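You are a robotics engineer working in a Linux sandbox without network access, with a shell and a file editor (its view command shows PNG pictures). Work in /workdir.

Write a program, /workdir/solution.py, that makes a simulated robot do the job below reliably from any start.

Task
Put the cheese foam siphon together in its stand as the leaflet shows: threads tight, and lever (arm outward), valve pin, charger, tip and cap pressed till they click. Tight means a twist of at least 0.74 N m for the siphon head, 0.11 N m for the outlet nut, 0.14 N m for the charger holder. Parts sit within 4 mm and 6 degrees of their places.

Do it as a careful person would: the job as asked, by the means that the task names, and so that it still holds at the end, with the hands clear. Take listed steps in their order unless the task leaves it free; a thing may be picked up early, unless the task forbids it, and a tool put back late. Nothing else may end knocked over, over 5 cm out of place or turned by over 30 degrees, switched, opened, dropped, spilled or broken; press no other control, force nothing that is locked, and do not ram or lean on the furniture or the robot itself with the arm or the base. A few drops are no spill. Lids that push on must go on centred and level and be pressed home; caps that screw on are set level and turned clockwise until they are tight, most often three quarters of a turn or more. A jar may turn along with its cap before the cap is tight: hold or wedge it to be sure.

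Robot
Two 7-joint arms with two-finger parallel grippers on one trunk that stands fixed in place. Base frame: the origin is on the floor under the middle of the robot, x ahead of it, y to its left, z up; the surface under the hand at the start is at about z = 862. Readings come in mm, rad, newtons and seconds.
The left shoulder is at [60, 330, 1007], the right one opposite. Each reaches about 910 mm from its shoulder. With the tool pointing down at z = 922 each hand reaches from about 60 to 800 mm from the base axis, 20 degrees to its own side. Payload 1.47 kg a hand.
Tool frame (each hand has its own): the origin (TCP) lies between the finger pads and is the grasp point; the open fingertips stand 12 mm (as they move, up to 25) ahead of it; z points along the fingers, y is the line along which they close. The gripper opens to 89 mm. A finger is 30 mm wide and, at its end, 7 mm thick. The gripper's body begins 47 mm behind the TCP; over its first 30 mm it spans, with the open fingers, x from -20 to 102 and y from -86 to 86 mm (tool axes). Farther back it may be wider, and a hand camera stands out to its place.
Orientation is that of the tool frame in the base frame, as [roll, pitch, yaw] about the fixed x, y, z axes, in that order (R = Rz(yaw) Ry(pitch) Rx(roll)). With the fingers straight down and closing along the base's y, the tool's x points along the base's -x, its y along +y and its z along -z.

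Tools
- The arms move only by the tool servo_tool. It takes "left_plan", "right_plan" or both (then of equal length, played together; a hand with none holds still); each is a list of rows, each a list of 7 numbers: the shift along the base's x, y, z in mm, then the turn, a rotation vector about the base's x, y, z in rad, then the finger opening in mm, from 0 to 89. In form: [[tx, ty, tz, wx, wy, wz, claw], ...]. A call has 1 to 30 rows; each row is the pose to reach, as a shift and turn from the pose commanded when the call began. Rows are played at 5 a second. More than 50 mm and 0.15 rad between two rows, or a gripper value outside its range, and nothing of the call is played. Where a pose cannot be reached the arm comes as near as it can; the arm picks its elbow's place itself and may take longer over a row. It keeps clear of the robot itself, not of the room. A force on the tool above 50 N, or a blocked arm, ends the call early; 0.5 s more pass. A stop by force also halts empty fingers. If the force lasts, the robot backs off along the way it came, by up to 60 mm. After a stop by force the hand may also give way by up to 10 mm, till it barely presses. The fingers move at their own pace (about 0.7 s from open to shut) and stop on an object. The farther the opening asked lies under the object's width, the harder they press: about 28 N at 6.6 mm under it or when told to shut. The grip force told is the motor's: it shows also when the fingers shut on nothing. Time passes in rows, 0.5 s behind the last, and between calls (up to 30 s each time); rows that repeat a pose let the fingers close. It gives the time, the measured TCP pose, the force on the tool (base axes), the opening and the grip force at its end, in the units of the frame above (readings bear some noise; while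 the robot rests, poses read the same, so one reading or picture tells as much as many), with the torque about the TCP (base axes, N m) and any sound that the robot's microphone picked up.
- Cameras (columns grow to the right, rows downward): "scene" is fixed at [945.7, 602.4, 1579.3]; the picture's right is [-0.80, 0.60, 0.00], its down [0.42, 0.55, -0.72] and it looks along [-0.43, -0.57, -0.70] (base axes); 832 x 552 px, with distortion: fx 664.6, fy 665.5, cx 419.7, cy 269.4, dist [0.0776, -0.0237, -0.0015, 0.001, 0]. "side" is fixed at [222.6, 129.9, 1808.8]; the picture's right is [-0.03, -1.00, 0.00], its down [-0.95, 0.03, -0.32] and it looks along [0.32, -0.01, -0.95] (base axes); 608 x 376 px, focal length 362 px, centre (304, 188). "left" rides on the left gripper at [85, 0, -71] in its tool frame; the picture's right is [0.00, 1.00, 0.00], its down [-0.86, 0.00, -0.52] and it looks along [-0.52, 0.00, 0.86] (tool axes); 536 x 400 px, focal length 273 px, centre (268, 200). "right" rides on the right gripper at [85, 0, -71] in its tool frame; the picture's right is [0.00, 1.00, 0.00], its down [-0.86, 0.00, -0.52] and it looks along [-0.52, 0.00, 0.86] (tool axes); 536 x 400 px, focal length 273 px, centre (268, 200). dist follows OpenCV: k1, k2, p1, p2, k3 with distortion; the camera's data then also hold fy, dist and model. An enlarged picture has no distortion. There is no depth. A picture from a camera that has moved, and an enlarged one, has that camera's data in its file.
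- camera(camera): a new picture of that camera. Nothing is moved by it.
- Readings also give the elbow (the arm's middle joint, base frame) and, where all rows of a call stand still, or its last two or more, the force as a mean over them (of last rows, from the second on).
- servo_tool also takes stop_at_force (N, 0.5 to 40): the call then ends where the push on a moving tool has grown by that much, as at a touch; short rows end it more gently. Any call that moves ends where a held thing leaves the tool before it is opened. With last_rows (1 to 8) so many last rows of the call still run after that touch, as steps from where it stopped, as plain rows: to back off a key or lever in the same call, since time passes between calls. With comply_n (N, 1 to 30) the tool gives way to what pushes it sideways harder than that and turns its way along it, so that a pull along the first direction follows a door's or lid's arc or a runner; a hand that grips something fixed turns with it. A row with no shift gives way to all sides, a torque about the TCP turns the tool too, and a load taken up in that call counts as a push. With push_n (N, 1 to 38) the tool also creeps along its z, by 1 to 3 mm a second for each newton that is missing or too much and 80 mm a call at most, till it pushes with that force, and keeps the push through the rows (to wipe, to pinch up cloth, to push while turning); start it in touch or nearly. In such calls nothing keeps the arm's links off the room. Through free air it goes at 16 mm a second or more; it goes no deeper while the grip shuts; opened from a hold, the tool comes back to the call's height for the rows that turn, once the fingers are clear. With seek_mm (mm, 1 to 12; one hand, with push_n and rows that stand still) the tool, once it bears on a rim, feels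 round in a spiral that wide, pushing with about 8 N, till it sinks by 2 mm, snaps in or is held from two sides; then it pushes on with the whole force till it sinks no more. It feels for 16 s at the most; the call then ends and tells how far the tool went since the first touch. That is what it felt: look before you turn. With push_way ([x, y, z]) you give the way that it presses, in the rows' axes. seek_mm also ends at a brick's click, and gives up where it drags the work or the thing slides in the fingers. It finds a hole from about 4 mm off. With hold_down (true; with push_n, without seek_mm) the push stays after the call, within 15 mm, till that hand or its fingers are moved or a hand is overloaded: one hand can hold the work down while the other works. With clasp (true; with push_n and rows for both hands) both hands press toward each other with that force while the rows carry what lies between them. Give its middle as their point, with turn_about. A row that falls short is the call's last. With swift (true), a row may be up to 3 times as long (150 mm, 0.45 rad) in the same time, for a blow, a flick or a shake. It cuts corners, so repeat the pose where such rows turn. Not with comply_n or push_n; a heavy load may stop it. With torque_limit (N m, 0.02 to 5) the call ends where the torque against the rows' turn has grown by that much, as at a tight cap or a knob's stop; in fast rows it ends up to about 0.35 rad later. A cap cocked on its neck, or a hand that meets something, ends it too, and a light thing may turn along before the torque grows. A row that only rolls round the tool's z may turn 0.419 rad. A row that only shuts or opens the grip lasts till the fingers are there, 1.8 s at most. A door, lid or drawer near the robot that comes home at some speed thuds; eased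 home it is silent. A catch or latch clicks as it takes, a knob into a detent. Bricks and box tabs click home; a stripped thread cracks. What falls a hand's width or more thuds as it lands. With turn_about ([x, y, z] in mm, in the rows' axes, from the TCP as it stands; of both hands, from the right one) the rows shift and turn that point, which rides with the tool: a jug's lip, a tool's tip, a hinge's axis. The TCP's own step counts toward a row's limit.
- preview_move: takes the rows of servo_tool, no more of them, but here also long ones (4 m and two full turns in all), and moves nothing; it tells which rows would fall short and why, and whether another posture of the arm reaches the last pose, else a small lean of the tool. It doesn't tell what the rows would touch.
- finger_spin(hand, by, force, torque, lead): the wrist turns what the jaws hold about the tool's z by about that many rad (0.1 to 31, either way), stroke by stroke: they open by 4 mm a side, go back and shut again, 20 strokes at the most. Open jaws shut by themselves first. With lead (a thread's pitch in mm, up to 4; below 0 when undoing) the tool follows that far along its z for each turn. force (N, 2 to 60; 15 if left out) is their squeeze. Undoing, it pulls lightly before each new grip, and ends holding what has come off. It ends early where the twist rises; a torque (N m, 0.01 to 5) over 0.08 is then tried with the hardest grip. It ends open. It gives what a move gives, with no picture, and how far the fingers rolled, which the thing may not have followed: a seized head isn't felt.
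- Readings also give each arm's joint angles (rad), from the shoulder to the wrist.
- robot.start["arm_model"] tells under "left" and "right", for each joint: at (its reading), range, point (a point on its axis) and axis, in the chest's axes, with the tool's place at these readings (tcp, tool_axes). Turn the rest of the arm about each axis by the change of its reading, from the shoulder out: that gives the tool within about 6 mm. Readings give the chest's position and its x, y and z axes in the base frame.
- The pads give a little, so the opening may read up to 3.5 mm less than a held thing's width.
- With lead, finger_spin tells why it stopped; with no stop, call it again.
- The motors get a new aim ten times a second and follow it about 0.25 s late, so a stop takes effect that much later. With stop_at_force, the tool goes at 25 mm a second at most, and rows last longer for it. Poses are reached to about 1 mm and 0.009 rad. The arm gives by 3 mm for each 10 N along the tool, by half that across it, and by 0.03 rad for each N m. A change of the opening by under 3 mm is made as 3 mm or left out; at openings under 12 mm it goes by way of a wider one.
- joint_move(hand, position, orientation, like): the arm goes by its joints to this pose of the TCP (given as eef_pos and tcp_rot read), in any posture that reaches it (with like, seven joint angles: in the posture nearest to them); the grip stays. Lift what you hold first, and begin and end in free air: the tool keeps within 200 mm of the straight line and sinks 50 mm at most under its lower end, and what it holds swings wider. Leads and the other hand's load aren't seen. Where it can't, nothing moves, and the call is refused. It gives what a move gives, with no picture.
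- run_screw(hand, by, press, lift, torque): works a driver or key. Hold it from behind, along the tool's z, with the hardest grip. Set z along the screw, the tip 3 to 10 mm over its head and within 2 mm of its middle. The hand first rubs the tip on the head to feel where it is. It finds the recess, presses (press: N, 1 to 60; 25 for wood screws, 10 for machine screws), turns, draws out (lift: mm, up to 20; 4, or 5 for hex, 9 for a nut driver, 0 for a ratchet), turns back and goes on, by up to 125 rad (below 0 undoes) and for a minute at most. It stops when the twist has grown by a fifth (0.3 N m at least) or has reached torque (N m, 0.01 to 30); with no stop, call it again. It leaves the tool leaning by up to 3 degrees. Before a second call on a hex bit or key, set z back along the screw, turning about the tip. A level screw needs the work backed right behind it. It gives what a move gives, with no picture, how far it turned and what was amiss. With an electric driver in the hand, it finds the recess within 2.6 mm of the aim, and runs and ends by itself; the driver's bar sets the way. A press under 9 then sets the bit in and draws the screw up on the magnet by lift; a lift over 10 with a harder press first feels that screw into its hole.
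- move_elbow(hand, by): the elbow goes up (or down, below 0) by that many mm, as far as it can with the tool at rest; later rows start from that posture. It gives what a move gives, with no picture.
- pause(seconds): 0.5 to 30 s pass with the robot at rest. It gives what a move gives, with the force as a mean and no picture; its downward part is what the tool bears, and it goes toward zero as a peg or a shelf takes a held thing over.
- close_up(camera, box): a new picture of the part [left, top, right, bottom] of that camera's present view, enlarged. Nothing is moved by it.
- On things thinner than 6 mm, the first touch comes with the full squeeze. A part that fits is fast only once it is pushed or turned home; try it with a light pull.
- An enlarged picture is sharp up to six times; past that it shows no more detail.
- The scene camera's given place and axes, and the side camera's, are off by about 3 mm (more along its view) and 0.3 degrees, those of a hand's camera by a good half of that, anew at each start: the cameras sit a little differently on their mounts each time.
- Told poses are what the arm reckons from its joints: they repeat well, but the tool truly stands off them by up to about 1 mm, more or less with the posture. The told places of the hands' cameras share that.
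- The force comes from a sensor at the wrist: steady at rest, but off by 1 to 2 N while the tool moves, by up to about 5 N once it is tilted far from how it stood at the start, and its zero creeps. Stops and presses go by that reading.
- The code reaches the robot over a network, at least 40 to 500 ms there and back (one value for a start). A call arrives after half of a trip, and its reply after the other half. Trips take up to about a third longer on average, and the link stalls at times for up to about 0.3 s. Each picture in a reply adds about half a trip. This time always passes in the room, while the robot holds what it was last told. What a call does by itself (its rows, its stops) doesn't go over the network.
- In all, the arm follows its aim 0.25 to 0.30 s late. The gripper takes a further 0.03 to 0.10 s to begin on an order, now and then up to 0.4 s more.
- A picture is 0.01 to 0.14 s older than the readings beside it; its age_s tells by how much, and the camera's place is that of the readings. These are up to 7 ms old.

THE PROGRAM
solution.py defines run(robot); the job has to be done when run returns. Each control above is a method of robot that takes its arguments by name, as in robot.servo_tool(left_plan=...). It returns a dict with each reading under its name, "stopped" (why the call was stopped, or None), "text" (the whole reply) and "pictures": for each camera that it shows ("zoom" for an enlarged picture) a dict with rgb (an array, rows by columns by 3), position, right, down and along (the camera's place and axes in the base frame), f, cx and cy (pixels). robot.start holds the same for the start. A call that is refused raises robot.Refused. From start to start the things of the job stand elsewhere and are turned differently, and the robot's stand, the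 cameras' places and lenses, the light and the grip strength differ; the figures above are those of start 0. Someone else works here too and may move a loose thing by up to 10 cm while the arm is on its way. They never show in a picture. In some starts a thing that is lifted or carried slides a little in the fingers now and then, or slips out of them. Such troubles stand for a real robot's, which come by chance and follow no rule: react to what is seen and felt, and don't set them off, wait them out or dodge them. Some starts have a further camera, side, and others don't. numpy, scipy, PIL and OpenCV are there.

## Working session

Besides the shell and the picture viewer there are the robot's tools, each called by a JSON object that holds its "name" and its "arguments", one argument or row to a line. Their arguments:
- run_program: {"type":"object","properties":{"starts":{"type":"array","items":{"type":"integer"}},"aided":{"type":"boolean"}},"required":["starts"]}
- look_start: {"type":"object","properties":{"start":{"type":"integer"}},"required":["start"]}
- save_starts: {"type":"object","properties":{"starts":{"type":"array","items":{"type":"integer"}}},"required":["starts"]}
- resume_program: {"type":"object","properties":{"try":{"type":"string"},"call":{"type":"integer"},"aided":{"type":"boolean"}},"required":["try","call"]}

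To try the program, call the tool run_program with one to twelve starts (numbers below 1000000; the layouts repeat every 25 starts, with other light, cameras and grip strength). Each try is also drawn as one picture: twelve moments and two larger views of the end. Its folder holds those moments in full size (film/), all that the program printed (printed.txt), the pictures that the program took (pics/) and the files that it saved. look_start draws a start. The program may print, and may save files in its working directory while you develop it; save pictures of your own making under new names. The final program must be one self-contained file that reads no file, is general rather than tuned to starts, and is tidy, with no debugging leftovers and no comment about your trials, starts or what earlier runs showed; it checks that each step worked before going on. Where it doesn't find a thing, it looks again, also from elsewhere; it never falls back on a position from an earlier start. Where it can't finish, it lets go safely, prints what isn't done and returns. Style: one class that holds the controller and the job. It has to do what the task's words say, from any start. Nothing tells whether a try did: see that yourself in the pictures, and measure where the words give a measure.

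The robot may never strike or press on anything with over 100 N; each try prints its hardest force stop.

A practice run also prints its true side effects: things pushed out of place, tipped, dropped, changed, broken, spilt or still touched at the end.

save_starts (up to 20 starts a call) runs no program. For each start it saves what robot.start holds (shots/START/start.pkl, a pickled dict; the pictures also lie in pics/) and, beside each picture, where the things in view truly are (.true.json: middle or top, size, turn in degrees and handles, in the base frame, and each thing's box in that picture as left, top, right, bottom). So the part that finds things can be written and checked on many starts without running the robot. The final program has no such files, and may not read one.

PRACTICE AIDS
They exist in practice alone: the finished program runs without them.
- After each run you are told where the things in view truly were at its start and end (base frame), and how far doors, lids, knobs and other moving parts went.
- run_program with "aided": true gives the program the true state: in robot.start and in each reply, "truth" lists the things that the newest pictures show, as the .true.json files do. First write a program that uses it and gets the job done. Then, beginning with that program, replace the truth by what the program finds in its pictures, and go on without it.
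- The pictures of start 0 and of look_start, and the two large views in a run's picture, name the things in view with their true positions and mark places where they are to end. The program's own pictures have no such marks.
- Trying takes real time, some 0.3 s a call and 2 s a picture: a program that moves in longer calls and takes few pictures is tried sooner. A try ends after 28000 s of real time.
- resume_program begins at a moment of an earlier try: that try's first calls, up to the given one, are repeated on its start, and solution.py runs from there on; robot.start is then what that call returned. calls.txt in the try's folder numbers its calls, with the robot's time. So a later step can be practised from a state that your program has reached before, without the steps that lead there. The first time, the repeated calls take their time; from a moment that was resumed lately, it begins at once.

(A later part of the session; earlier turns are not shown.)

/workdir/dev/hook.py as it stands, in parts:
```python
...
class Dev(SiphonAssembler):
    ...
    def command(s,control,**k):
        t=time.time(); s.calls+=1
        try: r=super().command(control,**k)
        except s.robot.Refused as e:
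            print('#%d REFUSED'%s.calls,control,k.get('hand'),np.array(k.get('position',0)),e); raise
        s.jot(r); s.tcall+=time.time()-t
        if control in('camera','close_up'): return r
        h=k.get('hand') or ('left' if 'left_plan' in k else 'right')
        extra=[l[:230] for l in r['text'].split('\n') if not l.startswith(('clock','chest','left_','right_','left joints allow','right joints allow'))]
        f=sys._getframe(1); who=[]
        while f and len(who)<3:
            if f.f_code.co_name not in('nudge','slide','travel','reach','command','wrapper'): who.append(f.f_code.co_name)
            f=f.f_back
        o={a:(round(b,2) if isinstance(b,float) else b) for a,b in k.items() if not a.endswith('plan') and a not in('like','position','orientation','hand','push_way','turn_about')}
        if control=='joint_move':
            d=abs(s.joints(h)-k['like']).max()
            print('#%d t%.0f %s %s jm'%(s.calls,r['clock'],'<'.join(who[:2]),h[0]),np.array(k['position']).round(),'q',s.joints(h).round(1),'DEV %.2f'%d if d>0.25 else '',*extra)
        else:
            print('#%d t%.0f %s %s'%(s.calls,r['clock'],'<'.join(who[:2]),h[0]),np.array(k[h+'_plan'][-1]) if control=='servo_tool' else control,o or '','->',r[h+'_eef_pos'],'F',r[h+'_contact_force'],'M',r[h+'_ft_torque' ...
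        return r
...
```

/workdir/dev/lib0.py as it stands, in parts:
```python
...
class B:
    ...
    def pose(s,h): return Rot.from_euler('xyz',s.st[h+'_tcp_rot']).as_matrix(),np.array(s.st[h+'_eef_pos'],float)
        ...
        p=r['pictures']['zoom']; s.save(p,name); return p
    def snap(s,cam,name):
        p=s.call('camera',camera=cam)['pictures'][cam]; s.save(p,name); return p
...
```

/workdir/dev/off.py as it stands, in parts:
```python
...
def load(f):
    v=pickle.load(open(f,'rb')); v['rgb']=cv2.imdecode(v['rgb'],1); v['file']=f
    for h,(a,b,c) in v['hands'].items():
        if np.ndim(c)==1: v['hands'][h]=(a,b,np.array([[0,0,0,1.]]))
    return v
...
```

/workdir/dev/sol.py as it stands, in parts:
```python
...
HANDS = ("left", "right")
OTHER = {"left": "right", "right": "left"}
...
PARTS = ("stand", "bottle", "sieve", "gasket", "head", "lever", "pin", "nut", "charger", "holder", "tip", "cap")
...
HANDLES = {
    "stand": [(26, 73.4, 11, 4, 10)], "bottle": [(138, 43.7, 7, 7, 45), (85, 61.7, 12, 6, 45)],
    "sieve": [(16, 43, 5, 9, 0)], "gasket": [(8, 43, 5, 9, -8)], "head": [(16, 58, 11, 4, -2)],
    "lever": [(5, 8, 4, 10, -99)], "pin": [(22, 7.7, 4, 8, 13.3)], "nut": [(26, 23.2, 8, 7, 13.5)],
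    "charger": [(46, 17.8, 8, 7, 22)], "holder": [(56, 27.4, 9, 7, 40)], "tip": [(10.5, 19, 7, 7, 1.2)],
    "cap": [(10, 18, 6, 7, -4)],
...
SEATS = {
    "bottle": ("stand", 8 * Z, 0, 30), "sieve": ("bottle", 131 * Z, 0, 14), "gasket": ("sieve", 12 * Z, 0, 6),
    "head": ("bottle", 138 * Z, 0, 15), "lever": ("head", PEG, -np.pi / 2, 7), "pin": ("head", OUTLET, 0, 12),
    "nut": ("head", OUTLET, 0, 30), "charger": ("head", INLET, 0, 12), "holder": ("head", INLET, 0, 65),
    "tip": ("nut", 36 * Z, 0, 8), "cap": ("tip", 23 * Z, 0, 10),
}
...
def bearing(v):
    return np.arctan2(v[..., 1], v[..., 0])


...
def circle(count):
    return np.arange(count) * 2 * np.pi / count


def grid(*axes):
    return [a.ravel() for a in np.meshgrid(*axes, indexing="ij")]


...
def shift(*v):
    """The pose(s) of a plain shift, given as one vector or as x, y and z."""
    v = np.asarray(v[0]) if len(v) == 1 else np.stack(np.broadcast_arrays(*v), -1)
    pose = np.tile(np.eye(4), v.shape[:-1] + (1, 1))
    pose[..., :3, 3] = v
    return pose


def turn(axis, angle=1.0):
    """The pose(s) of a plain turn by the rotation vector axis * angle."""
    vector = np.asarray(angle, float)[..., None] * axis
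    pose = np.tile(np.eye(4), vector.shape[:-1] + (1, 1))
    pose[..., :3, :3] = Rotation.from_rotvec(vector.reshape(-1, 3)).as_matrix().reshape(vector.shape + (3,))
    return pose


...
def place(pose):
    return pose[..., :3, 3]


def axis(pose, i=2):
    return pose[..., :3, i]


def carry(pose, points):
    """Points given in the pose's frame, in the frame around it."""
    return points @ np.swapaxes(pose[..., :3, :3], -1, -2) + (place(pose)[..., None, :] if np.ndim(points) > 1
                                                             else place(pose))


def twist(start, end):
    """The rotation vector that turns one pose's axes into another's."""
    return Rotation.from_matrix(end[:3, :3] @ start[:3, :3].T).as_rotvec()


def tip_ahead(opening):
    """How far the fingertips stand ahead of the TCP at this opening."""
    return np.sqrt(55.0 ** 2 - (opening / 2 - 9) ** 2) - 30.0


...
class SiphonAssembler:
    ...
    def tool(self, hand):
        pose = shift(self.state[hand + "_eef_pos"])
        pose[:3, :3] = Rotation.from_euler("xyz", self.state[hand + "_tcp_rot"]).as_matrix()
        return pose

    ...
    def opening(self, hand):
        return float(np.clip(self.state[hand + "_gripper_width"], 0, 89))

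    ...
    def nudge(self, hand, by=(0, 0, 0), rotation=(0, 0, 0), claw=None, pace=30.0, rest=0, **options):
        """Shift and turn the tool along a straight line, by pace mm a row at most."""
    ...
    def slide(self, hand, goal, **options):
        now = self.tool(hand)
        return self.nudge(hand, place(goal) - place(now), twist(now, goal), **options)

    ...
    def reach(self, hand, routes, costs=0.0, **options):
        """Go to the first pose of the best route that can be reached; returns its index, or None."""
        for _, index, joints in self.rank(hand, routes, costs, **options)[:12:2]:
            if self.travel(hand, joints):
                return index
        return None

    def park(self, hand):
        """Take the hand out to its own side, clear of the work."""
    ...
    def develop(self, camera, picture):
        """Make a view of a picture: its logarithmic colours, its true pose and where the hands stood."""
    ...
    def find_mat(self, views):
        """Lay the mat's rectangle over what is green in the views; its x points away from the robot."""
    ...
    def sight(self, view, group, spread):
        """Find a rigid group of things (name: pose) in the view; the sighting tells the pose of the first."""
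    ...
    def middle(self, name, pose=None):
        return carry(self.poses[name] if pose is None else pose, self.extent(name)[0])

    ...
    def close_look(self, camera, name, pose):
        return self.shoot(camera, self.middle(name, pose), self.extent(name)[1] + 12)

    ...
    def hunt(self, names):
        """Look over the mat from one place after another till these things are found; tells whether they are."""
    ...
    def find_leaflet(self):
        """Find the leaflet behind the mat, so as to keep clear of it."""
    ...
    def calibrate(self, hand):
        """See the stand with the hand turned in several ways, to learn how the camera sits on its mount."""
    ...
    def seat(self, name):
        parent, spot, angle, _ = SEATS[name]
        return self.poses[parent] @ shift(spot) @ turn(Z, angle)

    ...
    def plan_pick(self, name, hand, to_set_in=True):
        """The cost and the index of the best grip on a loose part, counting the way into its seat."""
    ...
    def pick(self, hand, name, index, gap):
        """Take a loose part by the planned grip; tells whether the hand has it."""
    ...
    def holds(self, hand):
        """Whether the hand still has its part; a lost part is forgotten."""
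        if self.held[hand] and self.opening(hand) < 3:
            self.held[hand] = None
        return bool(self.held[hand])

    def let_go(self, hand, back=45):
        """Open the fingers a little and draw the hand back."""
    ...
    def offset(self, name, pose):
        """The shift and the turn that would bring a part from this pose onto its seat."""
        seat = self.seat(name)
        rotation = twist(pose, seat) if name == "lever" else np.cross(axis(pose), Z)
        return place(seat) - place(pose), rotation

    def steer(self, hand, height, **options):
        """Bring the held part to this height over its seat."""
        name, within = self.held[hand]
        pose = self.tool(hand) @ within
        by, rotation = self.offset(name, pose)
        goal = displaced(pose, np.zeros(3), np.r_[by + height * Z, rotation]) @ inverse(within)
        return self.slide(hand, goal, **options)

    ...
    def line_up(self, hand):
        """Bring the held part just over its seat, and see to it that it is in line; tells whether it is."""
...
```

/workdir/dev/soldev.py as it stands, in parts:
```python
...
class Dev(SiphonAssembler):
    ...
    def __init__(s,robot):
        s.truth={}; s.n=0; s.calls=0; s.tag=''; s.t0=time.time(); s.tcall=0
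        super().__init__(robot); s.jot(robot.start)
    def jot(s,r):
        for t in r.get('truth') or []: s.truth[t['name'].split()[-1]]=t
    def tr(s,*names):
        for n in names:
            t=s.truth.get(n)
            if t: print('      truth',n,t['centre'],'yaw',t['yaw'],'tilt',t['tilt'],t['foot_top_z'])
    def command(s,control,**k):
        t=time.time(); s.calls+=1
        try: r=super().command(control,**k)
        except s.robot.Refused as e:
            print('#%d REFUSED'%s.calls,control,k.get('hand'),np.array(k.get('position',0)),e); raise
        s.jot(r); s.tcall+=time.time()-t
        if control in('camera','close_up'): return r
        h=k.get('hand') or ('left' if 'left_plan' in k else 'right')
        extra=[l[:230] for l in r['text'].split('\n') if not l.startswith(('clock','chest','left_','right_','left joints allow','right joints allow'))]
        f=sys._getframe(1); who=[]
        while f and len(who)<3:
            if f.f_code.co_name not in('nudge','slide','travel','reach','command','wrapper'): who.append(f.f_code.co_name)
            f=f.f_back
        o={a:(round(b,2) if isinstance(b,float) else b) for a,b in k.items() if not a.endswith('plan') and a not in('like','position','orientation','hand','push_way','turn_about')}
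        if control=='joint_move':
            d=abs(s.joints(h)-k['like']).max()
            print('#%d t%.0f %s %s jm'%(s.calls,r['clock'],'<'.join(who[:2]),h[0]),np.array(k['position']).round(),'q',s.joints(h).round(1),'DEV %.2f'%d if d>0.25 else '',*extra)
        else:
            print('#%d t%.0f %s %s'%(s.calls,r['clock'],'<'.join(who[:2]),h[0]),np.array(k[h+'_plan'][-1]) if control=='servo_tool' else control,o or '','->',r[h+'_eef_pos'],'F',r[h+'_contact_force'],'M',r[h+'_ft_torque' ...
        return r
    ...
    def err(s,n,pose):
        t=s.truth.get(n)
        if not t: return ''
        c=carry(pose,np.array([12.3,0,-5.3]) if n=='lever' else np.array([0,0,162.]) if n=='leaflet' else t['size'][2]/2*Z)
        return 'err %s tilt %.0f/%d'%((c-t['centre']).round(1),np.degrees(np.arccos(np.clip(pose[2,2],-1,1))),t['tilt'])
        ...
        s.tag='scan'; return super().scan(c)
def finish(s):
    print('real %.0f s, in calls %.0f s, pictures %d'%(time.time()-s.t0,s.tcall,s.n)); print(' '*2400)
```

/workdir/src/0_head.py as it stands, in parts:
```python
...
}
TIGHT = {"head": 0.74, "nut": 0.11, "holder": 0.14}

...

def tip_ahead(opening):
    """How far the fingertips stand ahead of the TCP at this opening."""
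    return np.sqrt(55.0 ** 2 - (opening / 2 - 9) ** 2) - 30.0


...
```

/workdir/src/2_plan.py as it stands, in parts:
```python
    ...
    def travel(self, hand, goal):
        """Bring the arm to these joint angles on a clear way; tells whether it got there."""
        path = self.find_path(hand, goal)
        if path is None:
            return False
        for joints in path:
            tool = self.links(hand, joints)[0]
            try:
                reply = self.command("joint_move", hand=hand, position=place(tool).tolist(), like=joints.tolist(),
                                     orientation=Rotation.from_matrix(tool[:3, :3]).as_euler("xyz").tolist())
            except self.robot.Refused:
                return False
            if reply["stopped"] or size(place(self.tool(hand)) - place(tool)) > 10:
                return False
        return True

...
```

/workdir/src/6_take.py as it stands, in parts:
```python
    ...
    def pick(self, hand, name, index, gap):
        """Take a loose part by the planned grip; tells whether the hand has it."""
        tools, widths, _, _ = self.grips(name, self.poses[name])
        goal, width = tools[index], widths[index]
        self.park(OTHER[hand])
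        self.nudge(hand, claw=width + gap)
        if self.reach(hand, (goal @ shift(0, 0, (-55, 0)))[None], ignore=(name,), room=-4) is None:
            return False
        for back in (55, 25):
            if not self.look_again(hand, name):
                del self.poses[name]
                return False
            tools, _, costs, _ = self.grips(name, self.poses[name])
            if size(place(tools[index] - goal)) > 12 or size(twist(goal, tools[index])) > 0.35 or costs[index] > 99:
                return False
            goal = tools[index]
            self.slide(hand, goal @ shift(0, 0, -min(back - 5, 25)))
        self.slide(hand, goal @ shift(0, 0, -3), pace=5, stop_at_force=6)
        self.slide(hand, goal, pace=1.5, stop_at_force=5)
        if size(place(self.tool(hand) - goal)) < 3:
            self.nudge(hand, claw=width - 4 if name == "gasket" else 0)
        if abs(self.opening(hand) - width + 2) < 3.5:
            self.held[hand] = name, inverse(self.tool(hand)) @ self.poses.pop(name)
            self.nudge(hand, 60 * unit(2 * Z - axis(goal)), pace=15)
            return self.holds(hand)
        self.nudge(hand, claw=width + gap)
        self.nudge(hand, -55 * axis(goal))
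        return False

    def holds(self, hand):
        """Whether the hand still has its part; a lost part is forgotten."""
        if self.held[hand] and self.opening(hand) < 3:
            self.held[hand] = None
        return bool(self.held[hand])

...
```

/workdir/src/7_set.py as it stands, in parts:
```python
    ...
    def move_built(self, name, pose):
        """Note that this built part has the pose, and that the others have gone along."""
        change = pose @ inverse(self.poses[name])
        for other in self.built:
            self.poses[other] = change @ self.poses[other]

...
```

```bash
cd /workdir && cat >> src/7_set.py <<'E'
    def lower(self, hand):
        """Ease the held part into its seat; tells whether it went in."""
        name = self.held[hand][0]
        depth = SEATS[name][3]
        end = 3.5 if name in ("sieve", "gasket") else 0
        if not self.steer(hand, max(depth - 7, end), pace=1.2, stop_at_force=4)["stopped"] and depth - 7 > end:
            self.nudge(hand, (end - self.height(hand)) * Z, pace=1.8, stop_at_force=4)
        return self.holds(hand) and self.height(hand) < depth - 2

    def steady(self, hand):
        """Hold the bottle from the side, low down; tells whether the hand has it."""
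        width = HANDLES["bottle"][1][1]
        height, lean, spin = grid((65, 80, 95), (1.2, 1.4, np.pi / 2), circle(36))
        grips = (shift(place(self.poses["bottle"])) @ shift(0, 0, height) @ turn(Z, spin) @ turn(Y, -lean)
                 @ turn(X, np.pi) @ shift(0, 0, 12 - tip_ahead(width)))
        self.nudge(hand, claw=89)
        index = self.reach(hand, grips[:, None] @ shift(0, 0, (-70, -35, 0)),
                           carry(grips, np.array([114.0, 0, -106]))[:, 2] / 25, ignore=self.built[1:], room=4)
        if index is None:
            return False
        self.slide(hand, grips[index], pace=5, stop_at_force=6)
        self.nudge(hand, claw=0)
        return abs(self.opening(hand) - width) < 4

E
python3 - <<'E'
p='/workdir/dev/hook.py'; s=open(p).read()
if 'def snap' not in s:
    s=s.replace('''    def command(s,control,**k):
        t=time.time(); s.calls+=1
''','''    def snap(s):
        d={k:v for k,v in s.__dict__.items() if k not in('robot','state','cache','lenses','snaps')}
        d['lenses']={c:dict(p,rgb=p['rgb'].shape) for c,p in s.lenses.items()}
        s.snaps[s.calls]=pickle.dumps(d)
    @classmethod
    def resumed(c,robot):
        import base64,zlib
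        s=c.__new__(c); s.__dict__.update(pickle.loads(zlib.decompress(base64.b64decode(SNAP))))
        for p in s.lenses.values(): p['rgb']=np.zeros(p['rgb'],np.uint8)
        s.robot=robot; s.state=dict(robot.start); s.cache={}; s.snaps={}; s.t0=time.time(); s.tcall=0; s.jot(robot.start)
        return s
    def peek(s,*names):
        s.command('camera',camera='scene'); s.tr(*names)
    def measure(s,name,pose,spread,views):
        p=SEATS[name][0]; b=s.poses[p]; q,score=super().measure(name,pose,spread,views)
        print('   measure',name,[v['id'] for v in views],'score %.2f'%score,'part moved',s.middle(name,q)-s.middle(name,pose),twist(pose,q),'siphon moved',place(s.poses[p]-b),twist(b,s.poses[p])[2:],'offset',*s.offset(name,q),s.err(name,q),s.err(p,s.poses[p]))
        return q,score
    def gather(s,hand,name,*a):
        s.tag='set'+name; return super().gather(hand,name,*a)
    def command(s,control,**k):
        s.snap(); t=time.time(); s.calls+=1
''').replace("s.truth={}; s.n=0;","s.truth={}; s.snaps={}; s.n=0;").replace('''def finish(s):
''','''def finish(s):
    s.snap(); pickle.dump(s.snaps,open('snaps.pkl','wb'))
''')
    open(p,'w').write(s)
E
cat > dev/mk <<'E'
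#!/bin/bash
# mk [experiment [run call]]: build solution.py (with dev hooks if an experiment is named; with the saved state of run at call)
cd /workdir; cat src/*.py > dev/sol.py
if [ -n "$1" ]; then cat dev/sol.py dev/hook.py dev/$1.py > solution.py; else cp dev/sol.py solution.py; fi
if [ -n "$2" ]; then python3 -c "
import pickle,base64,zlib
print('SNAP=%r'%base64.b64encode(zlib.compress(pickle.load(open('runs/$2/snaps.pkl','rb'))[$3])))" >> solution.py; fi
cat dev/sol.py dev/hook.py > dev/soldev.py
python3 -m py_compile solution.py && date
E
cat > dev/e5.py <<'E'
def run(robot):
    s=Dev(robot); s.tag='start'
    try:
        views=[s.develop(c,p) for c,p in robot.start['pictures'].items()]
        s.find_mat([v for v in views if v['camera']!='side'])
        print('hunt',s.hunt(("stand","block","bottle","head","sieve","gasket","holder","charger","cap","pin","nut","tip","lever")))
        s.find_leaflet()
        for h in HANDS:
            s.park(OTHER[h]); print('calib',s.calibrate(h),s.mount_error[h],s.err('stand',s.poses['stand']))
        s.built=['stand']
        for name in PARTS[1:5]:
            print('=====',name)
            for k in range(3):
                c,i,g,h=min(((*s.plan_pick(name,h),h) for h in HANDS),key=lambda p:p[0])
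                if s.pick(h,name,i,g): break
            for k in range(3):
                print('line',s.line_up(h))
                ok=s.lower(h); print('lower',ok,s.height(h)); s.peek(name)
                if ok: break
                s.steer(h,SEATS[name][3]+12)
            s.let_go(h); s.peek(name)
            s.poses[name]=s.seat(name)@turn(Z,bearing(axis(s.poses[name],0))-bearing(axis(s.seat(name),0))); s.built.append(name)
        print('steady',s.steady(OTHER[h])); s.peek('bottle','head')
    except Exception: traceback.print_exc(file=sys.stdout)
    finish(s)
E
dev/mk e5
```

```text
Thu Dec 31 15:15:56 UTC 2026
```

{"name": "run_program", "arguments": {
  "starts": [3,10],
  "aided": true
}}

```text
start 3: the program ran to its end; ended at 268 s after 184 calls; force stops 0; side effects: siphon bottle is still touched; picture: runs/009_start3/film.png
truly, at the start (base frame, mm): siphon stand middle [503.0, 63.0, 881.0], turned 111.0 degrees; siphon bottle middle [565.0, -77.0, 934.0], turned 71.0 degrees; neck sieve middle [578.0, 165.0, 871.0], turned -133.0 degrees; head gasket middle [374.0, -37.0, 867.0], turned 50.0 degrees; siphon head middle [700.0, 145.0, 884.0], turned 45.0 degrees; siphon lever middle [247.0, -206.0, 868.0], turned 152.0 degrees; brass valve pin middle [644.0, -13.0, 866.0], turned -33.0 degrees; outlet nut middle [311.0, -69.0, 873.0], turned 178.0 degrees; gas charger middle [298.0, -184.0, 871.0], turned -56.0 degrees; charger holder middle [478.0, -269.0, 875.0], turned -14.0 degrees; foam tip middle [515.0, -165.0, 871.0], turned 167.0 degrees; tip cap middle [341.0, -146.0, 871.0], turned -33.0 degrees; small drying block middle [379.0, -220.0, 878.0], turned -139.0 degrees; leaflet middle [683.0, -328.0,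 983.0], turned -133.0 degrees
truly, at the end (base frame, mm): siphon stand middle [503.0, 64.0, 881.0], turned 110.0 degrees; siphon bottle middle [504.0, 64.0, 943.0], turned 84.0 degrees; neck sieve middle [506.0, 65.0, 1010.0], turned -148.0 degrees; head gasket middle [384.0, -72.0, 867.0], turned -70.0 degrees; siphon head middle [505.0, 65.0, 1033.0], turned 29.0 degrees; siphon lever middle [247.0, -206.0, 868.0], turned 152.0 degrees; brass valve pin middle [644.0, -13.0, 866.0], turned -33.0 degrees; outlet nut middle [311.0, -69.0, 873.0], turned 178.0 degrees; gas charger middle [298.0, -184.0, 871.0], turned -56.0 degrees; charger holder middle [478.0, -269.0, 875.0], turned -14.0 degrees; foam tip middle [515.0, -165.0, 871.0], turned 167.0 degrees; tip cap middle [341.0, -146.0, 871.0], turned -33.0 degrees; small drying block middle [379.0, -220.0, 878.0], turned -139.0 degrees; leaflet middle [683.0, -328.0, 983.0], turned -133.0 degrees
ead [505.0, 65.0, 1033.0] yaw 29.0 tilt 1 [1010.0, 1055.0]
real 320 s, in calls 274 s, pictures 51

start 10: the program ran to its end; ended at 266 s after 188 calls; force stops 0; side effects: siphon bottle is still touched; picture: runs/009_start10/film.png
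truly, at the start (base frame, mm): siphon stand middle [517.0, 92.0, 881.0], turned -167.0 degrees; siphon bottle middle [485.0, 235.0, 934.0], turned -145.0 degrees; neck sieve middle [493.0, 366.0, 871.0], turned 92.0 degrees; head gasket middle [406.0, -26.0, 867.0], turned 19.0 degrees; siphon head middle [587.0, 298.0, 884.0], turned 101.0 degrees; siphon lever middle [627.0, 72.0, 868.0], turned 152.0 degrees; brass valve pin middle [496.0, -17.0, 866.0], turned -142.0 degrees; outlet nut middle [401.0, 141.0, 873.0], turned 65.0 degrees; gas charger middle [652.0, 220.0, 871.0], turned 141.0 degrees; charger holder middle [489.0, -83.0, 875.0], turned 3.0 degrees; foam tip middle [414.0, -172.0, 871.0], turned -139.0 degrees; tip cap middle [382.0, 250.0, 871.0], turned 14.0 degrees; small drying block middle [623.0, -100.0, 878.0], turned -90.0 degrees
truly, at the end (base frame, mm): siphon stand middle [517.0, 92.0, 881.0], turned -167.0 degrees; siphon bottle middle [516.0, 91.0, 943.0], turned -160.0 degrees; neck sieve middle [515.0, 91.0, 1010.0], turned 60.0 degrees; head gasket middle [515.0, 91.0, 1018.0], turned 35.0 degrees; siphon head middle [515.0, 91.0, 1033.0], turned 74.0 degrees; siphon lever middle [627.0, 72.0, 868.0], turned 152.0 degrees; brass valve pin middle [496.0, -17.0, 866.0], turned -142.0 degrees; outlet nut middle [401.0, 141.0, 873.0], turned 65.0 degrees; gas charger middle [652.0, 220.0, 871.0], turned 141.0 degrees; charger holder middle [489.0, -83.0, 875.0], turned 3.0 degrees; foam tip middle [414.0, -172.0, 871.0], turned -139.0 degrees; tip cap middle [382.0, 250.0, 871.0], turned 14.0 degrees; small drying block middle [623.0, -100.0, 878.0], turned -90.0 degrees; leaflet middle [866.0, 65.0, 983.0], turned -94.0 degrees
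ead [515.0, 91.0, 1033.0] yaw 74.0 tilt 0 [1010.0, 1055.0]
real 316 s, in calls 275 s, pictures 59
```

```bash
cd /workdir && sed -n '/===== bottle/,$p' runs/009_start3/printed.txt | grep -v ' jm ' | tr -s ' ' | cut -c1-250 | head -90; tail -3 runs/009_start3/calls.txt
```

```text
===== bottle
#52 t84 pick<run r [ 0. 0. 0. 0. 0. 0. 77.7] -> [445.5, -17.3, 961.0] F [0.0, -2.0, 1.7] M [0.01, 0.11, 0.15] w 78.1 g 0.1 (2s)
 seen bottle v30 worth 0.64 score 0.64 shown 1.00 [565.2 -78.5 934.9] err [ 0.2 -1.5 0.8] tilt 0/0
#56 t89 pick<run r [ 16.07 18.82 -16.34 -0. -0. -0. 77.7 ] -> [545.6, -100.1, 963.3] F [0.5, -2.7, 1.1] M [0.11, 0.12, 0.28] w 78.1 g 0.0 (1s)
 seen bottle v31 worth 0.67 score 0.67 shown 1.00 [565.5 -78.5 935.5] err [ 0.5 -1.5 1.4] tilt 0/0
#58 t90 pick<run r [ 2.68 3.95 -1.18 0. -0. 0. 77.7 ] -> [547.6, -95.8, 962.8] F [0.0, -2.7, 1.3] M [0.08, 0.11, 0.25] w 78.1 g 0.0 (1s)
#59 t92 pick<run r [10.98 10.17 -9.18 -0. 0. 0. 77.7 ] {'stop_at_force': 6} -> [558.9, -85.5, 953.3] F [-0.3, -2.6, 1.4] M [0.06, 0.1, 0.21] w 78.1 g 0.0 (1s)
#60 t93 pick<run r [ 1.5 1.72 -1.18 -0. 0. -0. 77.7 ] {'stop_at_force': 5} -> [559.8, -83.8, 952.0] F [-0.1, -2.3, 1.2] M [0.07, 0.1, 0.2] w 78.1 g 0.1 (1s)
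#61 t94 pick<run r [0. 0. 0. 0. 0. 0. 0.] -> [559.5, -83.5, 952.1] F [0.1, -2.7, 1.4] M [0.1, 0.13, 0.29] w 60.5 g 28.0 (2s)
#62 t96 pick<run r [-13.74 -14.03 56.69 0. 0. 0. 0. ] -> [546.3, -97.7, 1008.3] F [0.4, -2.5, -1.5] M [0.05, 0.17, 0.26] w 60.5 g 28.2 (2s)
#65 t102 steer<line_up r [ -0.14 0.52 -28.6 0. -0. -0. 0. ] -> [498.1, 57.2, 1001.3] F [0.2, -2.7, -1.5] M [0.02, 0.12, 0.21] w 60.5 g 28.2 (2s)
 measure bottle [32, 33, 34] score 0.40 part moved [ 0.54 0.1 -1.53] [ 0.01 -0.01 0. ] siphon moved [0.32 0.9 1.11] [-0.] offset [ -0.6 -1.02 -39.11] [-0.01 0.01 0. ] err [ 0.6 -0.8 -1.3] tilt 1/0 err [0.6 0. 1.1] tilt 1/0
#74 t115 steer<line_up r [ 0.21 0.24 -5.97 -0.01 0.01 -0. 0. ] -> [498.6, 56.9, 994.8] F [0.3, -2.9, -1.8] M [0.08, 0.11, 0.23] w 60.5 g 27.1 (2s)
line True
#75 t117 steer<lower r [ 0.01 0.04 -9.87 -0. -0. 0. 0. ] {'stop_at_force': 4} -> [498.9, 57.2, 984.7] F [0.5, -2.9, -1.5] M [0.04, 0.14, 0.25] w 60.5 g 27.4 (3s)
#76 t120 lower<run r [ -0. -0. -22.76 0. 0. 0. 0. ] {'stop_at_force': 4} -> [498.6, 57.3, 962.2] F [0.7, -2.7, -1.6] M [0.04, 0.14, 0.24] w 60.5 g 28.4 (4s)
lower True 0.25843109877018833
 truth bottle [503.0, 65.0, 944.0] yaw 85.0 tilt 1 [871.0, 1017.0]
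#78 t122 let_go<run r [ 0. 0. 0. 0. 0. 0. 71.5] -> [498.9, 57.4, 962.2] F [0.4, -3.1, 1.4] M [0.09, 0.12, 0.25] w 71.3 g 0.1 (1s)
#79 t123 let_go<run r [-19.29 -33.59 22.9 0. 0. 0. 71.5 ] -> [479.5, 23.4, 985.0] F [0.9, -2.6, 1.9] M [-0.01, 0.19, 0.27] w 71.3 g 0.1 (1s)
 truth bottle [503.0, 64.0, 942.0] yaw 85.0 tilt 0 [870.0, 1015.0]
===== sieve
#84 t133 pick<run l [ 0. 0. 0. 0. 0. 0. 59.] -> [585.9, 122.0, 1005.0] F [-0.1, 0.0, 0.2] M [0.02, -0.02, 0.01] w 58.7 g 0.1 (1s)
 seen sieve v35 worth 0.75 score 0.75 shown 1.00 [579.7 163.7 871.8] err [ 1.7 -1.3 0.8] tilt 0/0
#87 t136 pick<run l [ 0.05 1.9 -30.46 0. -0.01 -0.01 59. ] -> [579.9, 163.8, 922.2] F [0.2, -0.2, 0.3] M [0.03, 0.03, -0.01] w 58.7 g 0.0 (1s)
 seen sieve v36 worth 0.75 score 0.75 shown 1.00 [579. 163.8 872.1] err [ 1. -1.2 1.1] tilt 0/0
#89 t137 pick<run l [-0.86 0.02 -4.56 -0. 0.01 -0.01 59. ] -> [578.8, 163.6, 917.5] F [0.2, -0.2, 0.2] M [0.03, 0.03, 0.0] w 58.7 g 0.2 (1s)
#90 t138 pick<run l [ 0.24 0.22 -16.86 -0. 0. -0. 59. ] {'stop_at_force': 6} -> [579.3, 163.5, 900.8] F [0.2, -0.2, 0.2] M [0.04, 0.02, 0.0] w 58.7 g 0.1 (1s)
#91 t139 pick<run l [-0.26 0.32 -3.16 0. -0. 0.01 59. ] {'stop_at_force': 5} -> [579.1, 164.5, 897.4] F [0.3, -0.4, 0.2] M [0.08, 0.04, 0.0] w 58.7 g 0.1 (1s)
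#92 t141 pick<run l [0. 0. 0. 0. 0. 0. 0.] -> [578.9, 164.5, 897.6] F [0.2, -0.3, 0.2] M [0.07, 0.03, 0.0] w 42.8 g 27.7 (2s)
#93 t142 pick<run l [-0. -0. 60. 0. 0. 0. 0.] -> [578.5, 164.2, 957.5] F [0.2, -0.1, -0.1] M [0.02, 0.03, 0.0] w 42.8 g 27.6 (2s)
#96 t146 steer<line_up l [ -0.06 -0.77 -27.7 0. 0. 0. 0. ] -> [503.1, 61.4, 1063.3] F [0.2, -0.3, 0.2] M [0.05, 0.03, 0.0] w 42.8 g 27.9 (2s)
#98 t148 observe<gather r [ 0. 0. 0. 0. 0. 0. 89.] -> [366.8, -497.5, 1157.0] F [0.3, 0.0, -0.7] M [-0.02, -0.01, -0.01] w 88.9 g 0.1 (2s)
 measure sieve [37, 38, 39] score 0.38 part moved [-0.13 -0.62 0.25] [0. 0. 0.] siphon moved [ 0.44 0.02 -0.42] [-0.] offset [ 0.84 1.67 -26.95] [-0. -0. 0.] err [ 0.8 -1.5 0.6] tilt 0/0 err [ 0.9 -1.3 1.2] tilt 0/0
#108 t165 steer<line_up l [ 0.82 1.81 -9.96 -0. -0. 0. 0. ] -> [503.8, 63.2, 1052.3] F [0.3, -0.2, 0.0] M [0.03, 0.04, 0.0] w 42.8 g 27.4 (2s)
line True
#109 t168 steer<lower l [ 0.02 0.41 -9.36 -0. -0. 0. 0. ] {'stop_at_force': 4} -> [503.6, 64.2, 1043.7] F [0.2, -0.3, 0.1] M [0.06, 0.03, -0.01] w 42.8 g 27.5 (3s)
#110 t169 lower<run l [-0. -0. -4.27 0. 0. 0. 0. ] {'stop_at_force': 4} -> [504.0, 63.9, 1039.2] F [0.2, -0.2, 0.8] M [0.02, 0.05, 0.0] w 42.8 g 27.2 (2s)
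lower True 3.268111571698796
 truth sieve [503.0, 64.0, 1013.0] yaw -147.0 tilt 0 [1004.0, 1022.0]
#112 t170 let_go<run l [ 0. 0. 0. 0. 0. 0. 53.8] -> [504.0, 63.9, 1039.1] F [0.3, -0.2, 0.1] M [0.04, 0.04, 0.0] w 53.6 g 0.1 (1s)
#113 t171 let_go<run l [-0.31 0.36 45. 0. 0. 0. 53.8 ] -> [503.5, 64.2, 1084.2] F [0.2, -0.2, 0.0] M [0.04, 0.03, 0.0] w 53.6 g 0.1 (1s)
 truth sieve [503.0, 64.0, 1010.0] yaw -147.0 tilt 0 [1001.0, 1019.0]
===== gasket
#116 t178 pick<run l [ 0. 0. 0. 0. 0. 0. 59.] -> [503.6, 64.2, 1084.1] F [0.2, -0.2, 0.1] M [0.04, 0.03, -0.01] w 58.7 g 0.1 (1s)
 seen gasket v40 worth 0.84 score 0.84 shown 1.00 [375.9 -38.9 868.2] err [ 1.9 -1.9 1.2] tilt 0/0
#120 t184 pick<run l [ 0.55 -0.22 -32.53 -0. 0. 0. 59. ] -> [376.0, -39.3, 914.9] F [0.2, -0.1, 0.3] M [0.04, 0.04, 0.0] w 58.7 g 0.0 (1s)
 seen gasket v41 worth 0.85 score 0.85 shown 1.00 [376. -39. 868.1] err [ 2. -2. 1.1] tilt 0/0
#122 t185 pick<run l [-0.03 0.29 -5.23 -0. 0. 0. 59. ] -> [376.0, -39.1, 909.8] F [0.3, -0.2, 0.3] M [0.05, 0.05, 0.0] w 58.7 g 0.0 (1s)
#123 t186 pick<run l [ -0.03 0.09 -17.13 0. -0.01 0. 59. ] {'stop_at_force': 6} -> [375.4, -39.0, 892.7] F [0.3, -0.2, 0.2] M [0.05, 0.03, 0.02] w 58.7 g 0.2 (1s)
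#124 t187 pick<run l [ 0.57 -0.01 -3.03 0.01 0. 0. 59. ] {'stop_at_force': 5} -> [375.8, -39.3, 890.5] F [0.3, -0.1, 0.2] M [0.02, 0.04, 0.0] w 58.7 g 0.0 (1s)
#125 t188 pick<run l [ 0. 0. 0. 0. 0. 0. 39.] -> [375.7, -39.2, 890.4] F [0.3, -0.1, 0.1] M [0.03, 0.05, 0.0] w 39.2 g 1.3 (1s)
#126 t190 pick<run l [-0. -0. 60. 0. 0. 0. 39.] -> [375.8, -38.7, 949.5] F [0.0, -0.1, 0.0] M [0.04, 0.01, 0.01] w 39.2 g 1.1 (2s)
#129 t194 steer<line_up l [ 0.01 0.02 -28.44 -0. -0. 0. 39. ] -> [503.7, 62.0, 1058.8] F [0.4, 0.0, 0.2] M [0.01, 0.06, 0.0] w 38.9 g 0.0 (1s)
 measure gasket [42, 43, 44] score 0.08 part moved [0. 0. 0.] [0. 0. 0.] siphon moved [ 0.22 0.62 -0.2 ] [0.] offset [ -0.17 0.56 -18.14] [ 0. 0. -0.] err [120. 134.3 169.6] tilt 0/180 err [ 0.9 -1.2 0.5] tilt 0/0
#139 t210 steer<line_up l [-0.05 0.49 -9.14 0. 0. -0. 39. ] -> [503.6, 62.1, 1049.4] F [0.3, -0.1, 0.3] M [0.02, 0.06, 0.0] w 38.9 g 0.1 (1s)
line False
#140 t212 steer<lower l [ 0.05 0.49 -5.14 0. 0. -0. 39. ] {'stop_at_force': 4} -> [504.0, 62.6, 1044.2] F [0.2, 0.1, 0.1] M [0.0, 0.03, -0.01] w 38.9 g 0.1 (1s)
lower True 3.439645710745367
 truth gasket [384.0, -72.0, 867.0] yaw -70.0 tilt 180 [862.0, 872.0]
#142 t213 let_go<run l [ 0. 0. 0. 0. 0. 0. 49.9] -> [504.0, 62.6, 1044.3] F [0.2, 0.0, 0.1] M [0.01, 0.03, 0.0] w 49.7 g 0.2 (1s)
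#143 t214 let_go<run l [ 0.24 -0.22 45. 0. 0. 0. 49.9 ] -> [503.8, 63.0, 1089.2] F [0.5, 0.0, -0.1] M [0.01, 0.06, 0.01] w 49.7 g 0.0 (1s)
 truth gasket [384.0, -72.0, 867.0] yaw -70.0 tilt 180 [862.0, 872.0]
===== head
#146 t220 pick<run l [ 0. 0. 0. 0. 0. 0. 74.] -> [503.8, 63.0, 1089.4] F [0.4, 0.0, 0.1] M [0.01, 0.05, 0.0] w 73.4 g 0.0 (1s)
 seen head v47 worth 0.49 score 0.49 shown 1.00 [701.6 143.8 885.1] err [ 1.6 -1.2 1.1] tilt 1/0
#155 t226 pick<run l [ 7.22 -0.56 -29.02 -0. -0. 0. 74. ] -> [693.6, 145.0, 916.2] F [0.3, -0.3, 0.8] M [0.02, 0.06, -0.01] w 73.4 g 0.0 (1s)
 seen head v48 worth 0.49 score 0.49 shown 1.00 [700.6 144.8 882.5] err [ 0.6 -0.2 -1.4] tilt 0/0
#157 t228 pick<run l [-0.74 1.94 -9.53 0. 0. -0.01 74. ] -> [692.8, 148.4, 904.7] F [0.4, 0.1, 0.0] M [-0.01, 0.06, 0.0] w 73.4 g 0.1 (1s)
#158 t229 pick<run l [ 4.3 -2.6 -14.45 0. 0. 0. 74. ] {'stop_at_force': 6} -> [696.4, 144.7, 890.4] F [0.5, 0.0, 0.2] M [0.01, 0.06, -0.01] w 73.4 g 0.1 (1s)
#159 t230 pick<run l [ 1.45 0.9 -3.05 0. 0. -0. 74. ] {'stop_at_force': 5} -> [698.0, 145.6, 887.3] F [0.2, 0.1, 0.1] M [-0.01, 0.02, -0.01] w 73.4 g 0.0 (1s)
#160 t232 pick<run l [0. 0. 0. 0. 0. 0. 0.] -> [697.9, 145.5, 887.4] F [0.7, -0.1, 0.0] M [0.04, 0.06, -0.01] w 58.0 g 27.8 (2s)
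#161 t233 pick<run l [-5.04 1.36 59.77 0. 0. 0. 0. ] -> [693.0, 146.7, 946.0] F [0.4, 0.1, -2.1] M [-0.01, 0.06, -0.01] w 58.0 g 27.8 (2s)
#164 t237 steer<line_up l [ 0.51 -0.01 -27.52 0. 0. -0. 0. ] -> [501.6, 64.4, 1062.6] F [0.5, -0.1, -1.7] M [0.01, 0.06, -0.01] w 58.0 g 27.5 (2s)
 measure head [49, 50, 51] score 0.45 part moved [ 0.55 -1.26 2.23] [ 0. -0. -0.] siphon moved [ 0.75 -0.9 0.04] [-0.] offset [ -0.64 0.71 -29.52] [-0. 0. 0.] err [ 0.8 -1.2 1. ] tilt 0/0 err [ 1.6 -1.5 1. ] tilt 0/0
#173 t253 steer<line_up l [ -0.57 0.77 -11.52 -0. 0. -0. 0. ] -> [502.1, 65.0, 1051.7] F [0.4, 0.1, -1.6] M [-0.01, 0.05, -0.02] w 58.0 g 28.1 (2s)
line True
#174 t255 steer<lower l [ -0.87 0.17 -10.62 0. -0. -0. 0. ] {'stop_at_force': 4} -> [500.0, 64.9, 1040.1] F [0.3, 0.0, -2.1] M [-0.01, 0.05, -0.01] w 58.0 g 27.5 (3s)
#175 t257 lower<run l [-0. -0. -7.02 0. 0. 0. 0. ] {'stop_at_force': 4} -> [500.2, 64.8, 1035.8] F [-0.6, 0.7, 1.6] M [0.0, 0.1, -0.02] w 58.0 g 28.3 (3s)
lower True 2.7218316705700545
 truth head [502.0, 64.0, 1032.0] yaw 30.0 tilt 0 [1010.0, 1054.0]
#177 t258 let_go<run l [ 0. 0. 0. 0. 0. 0. 69.] -> [500.1, 64.9, 1033.8] F [0.3, 0.0, 0.0] M [-0.01, 0.05, -0.01] w 68.4 g 0.0 (1s)
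#178 t259 let_go<run l [-10.08 5.51 43.51 0. 0. 0. 69. ] -> [490.4, 71.2, 1077.2] F [0.4, 0.0, -0.2] M [0.0, 0.04, -0.02] w 68.4 g 0.0 (1s)
 truth head [502.0, 64.0, 1032.0] yaw 30.0 tilt 0 [1010.0, 1054.0]
#180 t260 steady<run r [ 0. 0. 0. 0. 0. 0. 89.] -> [476.5, -39.2, 1014.6] F [0.7, -4.0, 4.4] M [-0.57, 0.01, 0.12] w 88.9 g 0.1 (1s)
solution.py:1300: UserWarning: Gimbal lock detected. Setting third angle to zero since it is not possible to uniquely determine all angles.
 index = self.reach(hand, grips[:, None] @ shift(0, 0, (-70, -35, 0)),
#182 t266 steady<run r [-11.83 68.92 0.61 -0. 0. -0. 89. ] {'stop_at_force': 6} -> [506.4, 53.7, 951.1] F [1.2, -4.8, 4.9] M [-0.71, -0.13, 0.06] w 88.9 g 0.0 (3s)
#183 t268 steady<run r [0. 0. 0. 0. 0. 0. 0.] -> [506.2, 53.9, 951.5] F [-1.7, -4.9, 4.9] M [-0.65, -0.11, 0.08] w 61.6 g 28.2 (4s)
steady True
182 265.6 s servo_tool
183 267.6 s servo_tool
184 267.8 s camera
```

```bash
cd /workdir && python3 - <<'E'
p='src/0_head.py'; s=open(p).read()
if 'def angles' not in s:
    s=s.replace('''def tip_ahead(opening):''','''def angles(pose):
    """Roll, pitch and yaw of a pose."""
    yaw = bearing(axis(pose, 0))
    rest = turn(Z, -yaw) @ pose
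    return [float(np.arctan2(-rest[1, 2], rest[1, 1])), float(np.arctan2(-rest[2, 0], rest[0, 0])), float(yaw)]


def tip_ahead(opening):''')
    open(p,'w').write(s)
p='src/2_plan.py'; s=open(p).read()
s=s.replace('''orientation=Rotation.from_matrix(tool[:3, :3]).as_euler("xyz").tolist())''','''orientation=angles(tool))''')
open(p,'w').write(s)
p='src/6_take.py'; s=open(p).read()
s=s.replace('''            self.nudge(hand, claw=width - 4 if name == "gasket" else 0)
        if abs(self.opening(hand) - width + 2) < 3.5:''','''            self.nudge(hand, claw=SQUASHED.get(name, 0))
        if abs(self.opening(hand) - SQUASHED.get(name, width) + 1) < 3:''').replace('''if self.held[hand] and self.opening(hand) < 3:''','''if self.opening(hand) < 3 or self.state[hand + "_grasp_force"] < 1:''')
open(p,'w').write(s)
p='src/0_head.py'; s=open(p).read()
if 'SQUASHED' not in s:
    s=s.replace('''TIGHT = {''','''SQUASHED = {"gasket": 28}
TIGHT = {''')
    open(p,'w').write(s)
E
cat >> src/7_set.py <<'E'
    def crown(self, hand, name, stroke):
        """Put the open fingers round a built part from above, with room to turn it clockwise by the stroke."""
        height, width, depth = HANDLES[name][0][:3]
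        level = {"head": 5, "nut": 16, "holder": 50}[name] + tip_ahead(width)
        grips = shift(place(self.poses[name]) + level * Z) @ turn(Z, circle(24)) @ turn(X, np.pi)
        steps = shift(0, 0, (-50, 0, 0, 0, 0)) @ turn(Z, stroke * np.array([0, 0, 0.35, 0.7, 1.05]))
        self.nudge(hand, claw=width + 12)
        index = self.reach(hand, grips[:, None] @ steps, ignore=(name, "head", "bottle"), room=1)
        if index is None:
            return False
        self.slide(hand, grips[index] @ shift(0, 0, -30))
        self.centre(hand, name)
        goal = shift(*(place(self.poses[name] - grips[index])[:2]), 0) @ grips[index]
        return not self.slide(hand, goal, pace=5, stop_at_force=6)["stopped"]

    def centre(self, hand, name):
        """See from this hand just where a built part stands; tells whether it is seen."""
        group = {other: self.poses[other] for other in (name, *self.built[3:])}
        view = self.close_look(hand, name, group[name])
        sighting = self.sight(view, group, np.diag([2, 2, 0.1, 0.002, 0.002, 0.06]))
        if sighting["score"] > 0.3:
            self.move_built(name, sighting["pose"])
        return sighting["score"] > 0.3

E
cat > dev/e6.py <<'E'
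def run(robot):
    s=Dev.resumed(robot)
    try:
        o=min(HANDS,key=lambda h:place(s.tool(h))[2]); h=OTHER[o]
        print('crown',s.crown(h,'head',2.0),place(s.poses['head']))
        for k in range(5):
            s.nudge(h,claw=0)
            t0=s.tool(h); stop=False
            for j in range(4):
                r=s.nudge(h,-0.24*Z,-0.5*Z,torque_limit=0.2); s.peek('head','bottle')
                if r['stopped'] or abs(r[h+'_ft_torque'][2])>0.25: stop=True; break
            if stop: break
            s.nudge(h,claw=70); s.nudge(h,rotation=2.0*Z)
        for j in range(12):
            r=s.nudge(h,rotation=-0.04*Z); s.peek('head','bottle'); print(r[o+'_ft_torque'],r[o+'_contact_force'])
            if abs(r[h+'_ft_torque'][2])>1.0: break
    except Exception: traceback.print_exc(file=sys.stdout)
    finish(s)
E
tail -2 runs/009_start10/calls.txt; grep '^#' runs/009_start10/printed.txt | tail -1 | cut -c1-80; dev/mk e6 009_start10 188
```

```text
186 265.9 s servo_tool
187 266.1 s camera
#187 t266 steady<run r [0. 0. 0. 0. 0. 0. 0.]  -> [520.5, 82.9, 965.8] F [1.6, 2
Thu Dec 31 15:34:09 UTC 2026
```

{"name": "resume_program", "arguments": {
  "try": "009_start10",
  "call": 188,
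  "aided": true
}}

```text
refused: call: 1 to 187 in that try
```

```bash
cd /workdir && grep -h 'REFUSED\|DEV' runs/009*/printed.txt | cut -c1-300; sed -i "s/print('#%d REFUSED'%s.calls,control,k.get('hand'),np.array(k.get('position',0)),e); raise/print('#%d REFUSED'%s.calls,control,k.get('hand'),np.array(k.get('position',0)),e); s.calls-=1; raise/" dev/hook.py && sed -i 's/^        o=min(HANDS,key=lambda h:place(s.tool(h))\[2\]); h=OTHER\[o\]/        s.calls=187; o=min(HANDS,key=lambda h:place(s.tool(h))[2]); h=OTHER[o]/' dev/e6.py && dev/mk e6 009_start10 188
```

```text
#113 REFUSED joint_move right [ 409.45  102.76 1004.76] it found no way there; nothing moved
#31 t44 calibrate<run l jm [444. 142. 962.] q [ 0.2 -0.  -0.3  2.6 -1.6 -0.8  0. ] DEV 0.32
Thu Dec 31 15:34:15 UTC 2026
```

{"name": "resume_program", "arguments": {
  "try": "009_start10",
  "call": 187,
  "aided": true
}}

```text
start 10: the program ran to its end; ended at 356 s after 80 calls; force stops 0; side effects: siphon bottle is still touched; picture: runs/010_start10/film.png
truly, at the start (base frame, mm): siphon stand middle [517.0, 92.0, 881.0], turned -167.0 degrees; siphon bottle middle [485.0, 235.0, 934.0], turned -145.0 degrees; neck sieve middle [493.0, 366.0, 871.0], turned 92.0 degrees; head gasket middle [406.0, -26.0, 867.0], turned 19.0 degrees; siphon head middle [587.0, 298.0, 884.0], turned 101.0 degrees; siphon lever middle [627.0, 72.0, 868.0], turned 152.0 degrees; brass valve pin middle [496.0, -17.0, 866.0], turned -142.0 degrees; outlet nut middle [401.0, 141.0, 873.0], turned 65.0 degrees; gas charger middle [652.0, 220.0, 871.0], turned 141.0 degrees; charger holder middle [489.0, -83.0, 875.0], turned 3.0 degrees; foam tip middle [414.0, -172.0, 871.0],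 turned -139.0 degrees; tip cap middle [382.0, 250.0, 871.0], turned 14.0 degrees; small drying block middle [623.0, -100.0, 878.0], turned -90.0 degrees
truly, at the end (base frame, mm): siphon stand middle [517.0, 92.0, 881.0], turned -167.0 degrees; siphon bottle middle [515.0, 92.0, 943.0], turned -159.0 degrees; neck sieve middle [515.0, 93.0, 1010.0], turned 64.0 degrees; head gasket middle [437.0, 16.0, 867.0], turned -92.0 degrees; siphon head middle [515.0, 92.0, 1033.0], turned 75.0 degrees; siphon lever middle [627.0, 72.0, 868.0], turned 152.0 degrees; brass valve pin middle [496.0, -17.0, 866.0], turned -142.0 degrees; outlet nut middle [401.0, 141.0, 873.0], turned 65.0 degrees; gas charger middle [652.0, 220.0, 871.0], turned 141.0 degrees; charger holder middle [489.0, -83.0, 875.0], turned 3.0 degrees; foam tip middle [414.0, -172.0, 871.0], turned -139.0 degrees; tip cap middle [382.0, 250.0, 871.0], turned 14.0 degrees; small drying block middle [623.0, -100.0, 878.0], turned -90.0 degrees; leaflet middle [866.0, 65.0, 983.0], turned -94.0 degrees
lt 0 [870.0, 1015.0]
[-0.05, -0.12, -0.03] [2.3, 2.2, 0.6]
real 252 s, in calls 252 s, pictures 59
```

```bash
cd /workdir && cat runs/010_start10/printed.txt | tr -s ' ' | cut -c1-250 | head -24
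```

```text
#188 t265 crown<run l [ 0. 0. 0. 0. 0. 0. 70.] -> [517.4, 92.0, 1082.7] F [0.1, -0.1, 0.0] M [0.01, 0.01, 0.0] w 71.2 g 0.1 (4s)
crown False [ 516.37 91.06 1008.69]
#189 t267 run<<module> l [0. 0. 0. 0. 0. 0. 0.] -> [516.6, 92.0, 1082.9] F [0.1, -0.2, 0.0] M [0.03, 0.01, -0.02] w 0.0 g 22.1 (4s)
#190 t268 run<<module> l [-0. -0. -0.24 -0. -0. -0.5 0. ] {'torque_limit': 0.2} -> [516.8, 92.0, 1082.7] F [-0.1, -0.1, 0.1] M [0.01, -0.02, -0.01] w 0.0 g 22.8 (4s)
 truth head [515.0, 92.0, 1033.0] yaw 75.0 tilt 0 [1010.0, 1055.0]
 truth bottle [515.0, 92.0, 943.0] yaw -159.0 tilt 0 [870.0, 1015.0]
#192 t270 run<<module> l [-0. -0. -0.24 -0. -0. -0.5 0. ] {'torque_limit': 0.2} -> [517.0, 91.9, 1082.6] F [-0.1, -0.2, 0.2] M [0.02, -0.01, 0.0] w 0.0 g 23.1 (4s)
 truth head [515.0, 92.0, 1033.0] yaw 75.0 tilt 0 [1010.0, 1055.0]
 truth bottle [515.0, 92.0, 943.0] yaw -159.0 tilt 0 [870.0, 1015.0]
#194 t272 run<<module> l [-0. -0. -0.24 -0. -0. -0.5 0. ] {'torque_limit': 0.2} -> [517.1, 91.8, 1082.5] F [0.0, -0.1, 0.0] M [0.02, 0.01, -0.01] w 0.0 g 23.0 (5s)
 truth head [515.0, 92.0, 1033.0] yaw 75.0 tilt 0 [1010.0, 1055.0]
 truth bottle [515.0, 92.0, 943.0] yaw -159.0 tilt 0 [870.0, 1015.0]
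#196 t275 run<<module> l [-0. -0. -0.24 -0. -0. -0.5 0. ] {'torque_limit': 0.2} -> [517.6, 92.0, 1082.3] F [0.1, -0.1, 0.0] M [0.01, 0.02, -0.01] w 0.0 g 22.7 (5s)
 truth head [515.0, 92.0, 1033.0] yaw 75.0 tilt 0 [1010.0, 1055.0]
 truth bottle [515.0, 92.0, 943.0] yaw -159.0 tilt 0 [870.0, 1015.0]
#198 t276 run<<module> l [ 0. 0. 0. 0. 0. 0. 70.] -> [517.1, 91.9, 1082.0] F [0.0, 0.0, 0.0] M [0.0, -0.01, -0.01] w 70.1 g 0.2 (4s)
#199 t280 run<<module> l [ 0. 0. 0. 0. 0. 2. 70.] -> [516.9, 91.0, 1082.0] F [0.1, -0.1, 0.0] M [0.01, 0.02, -0.01] w 70.1 g 0.0 (10s)
#200 t282 run<<module> l [0. 0. 0. 0. 0. 0. 0.] -> [516.9, 91.1, 1082.1] F [0.1, 0.0, 0.0] M [0.0, 0.02, -0.01] w 0.0 g 14.7 (4s)
#201 t284 run<<module> l [-0. -0. -0.24 -0. -0. -0.5 0. ] {'torque_limit': 0.2} -> [516.9, 91.0, 1082.1] F [0.0, 0.0, -0.1] M [0.01, 0.0, -0.01] w 0.0 g 14.9 (4s)
 truth head [515.0, 92.0, 1033.0] yaw 75.0 tilt 0 [1010.0, 1055.0]
 truth bottle [515.0, 92.0, 943.0] yaw -159.0 tilt 0 [870.0, 1015.0]
#203 t286 run<<module> l [-0. -0. -0.24 -0. -0. -0.5 0. ] {'torque_limit': 0.2} -> [517.2, 91.1, 1081.8] F [0.1, -0.1, 0.0] M [0.02, 0.01, -0.01] w 0.0 g 14.7 (4s)
 truth head [515.0, 92.0, 1033.0] yaw 75.0 tilt 0 [1010.0, 1055.0]
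 truth bottle [515.0, 92.0, 943.0] yaw -159.0 tilt 0 [870.0, 1015.0]
```

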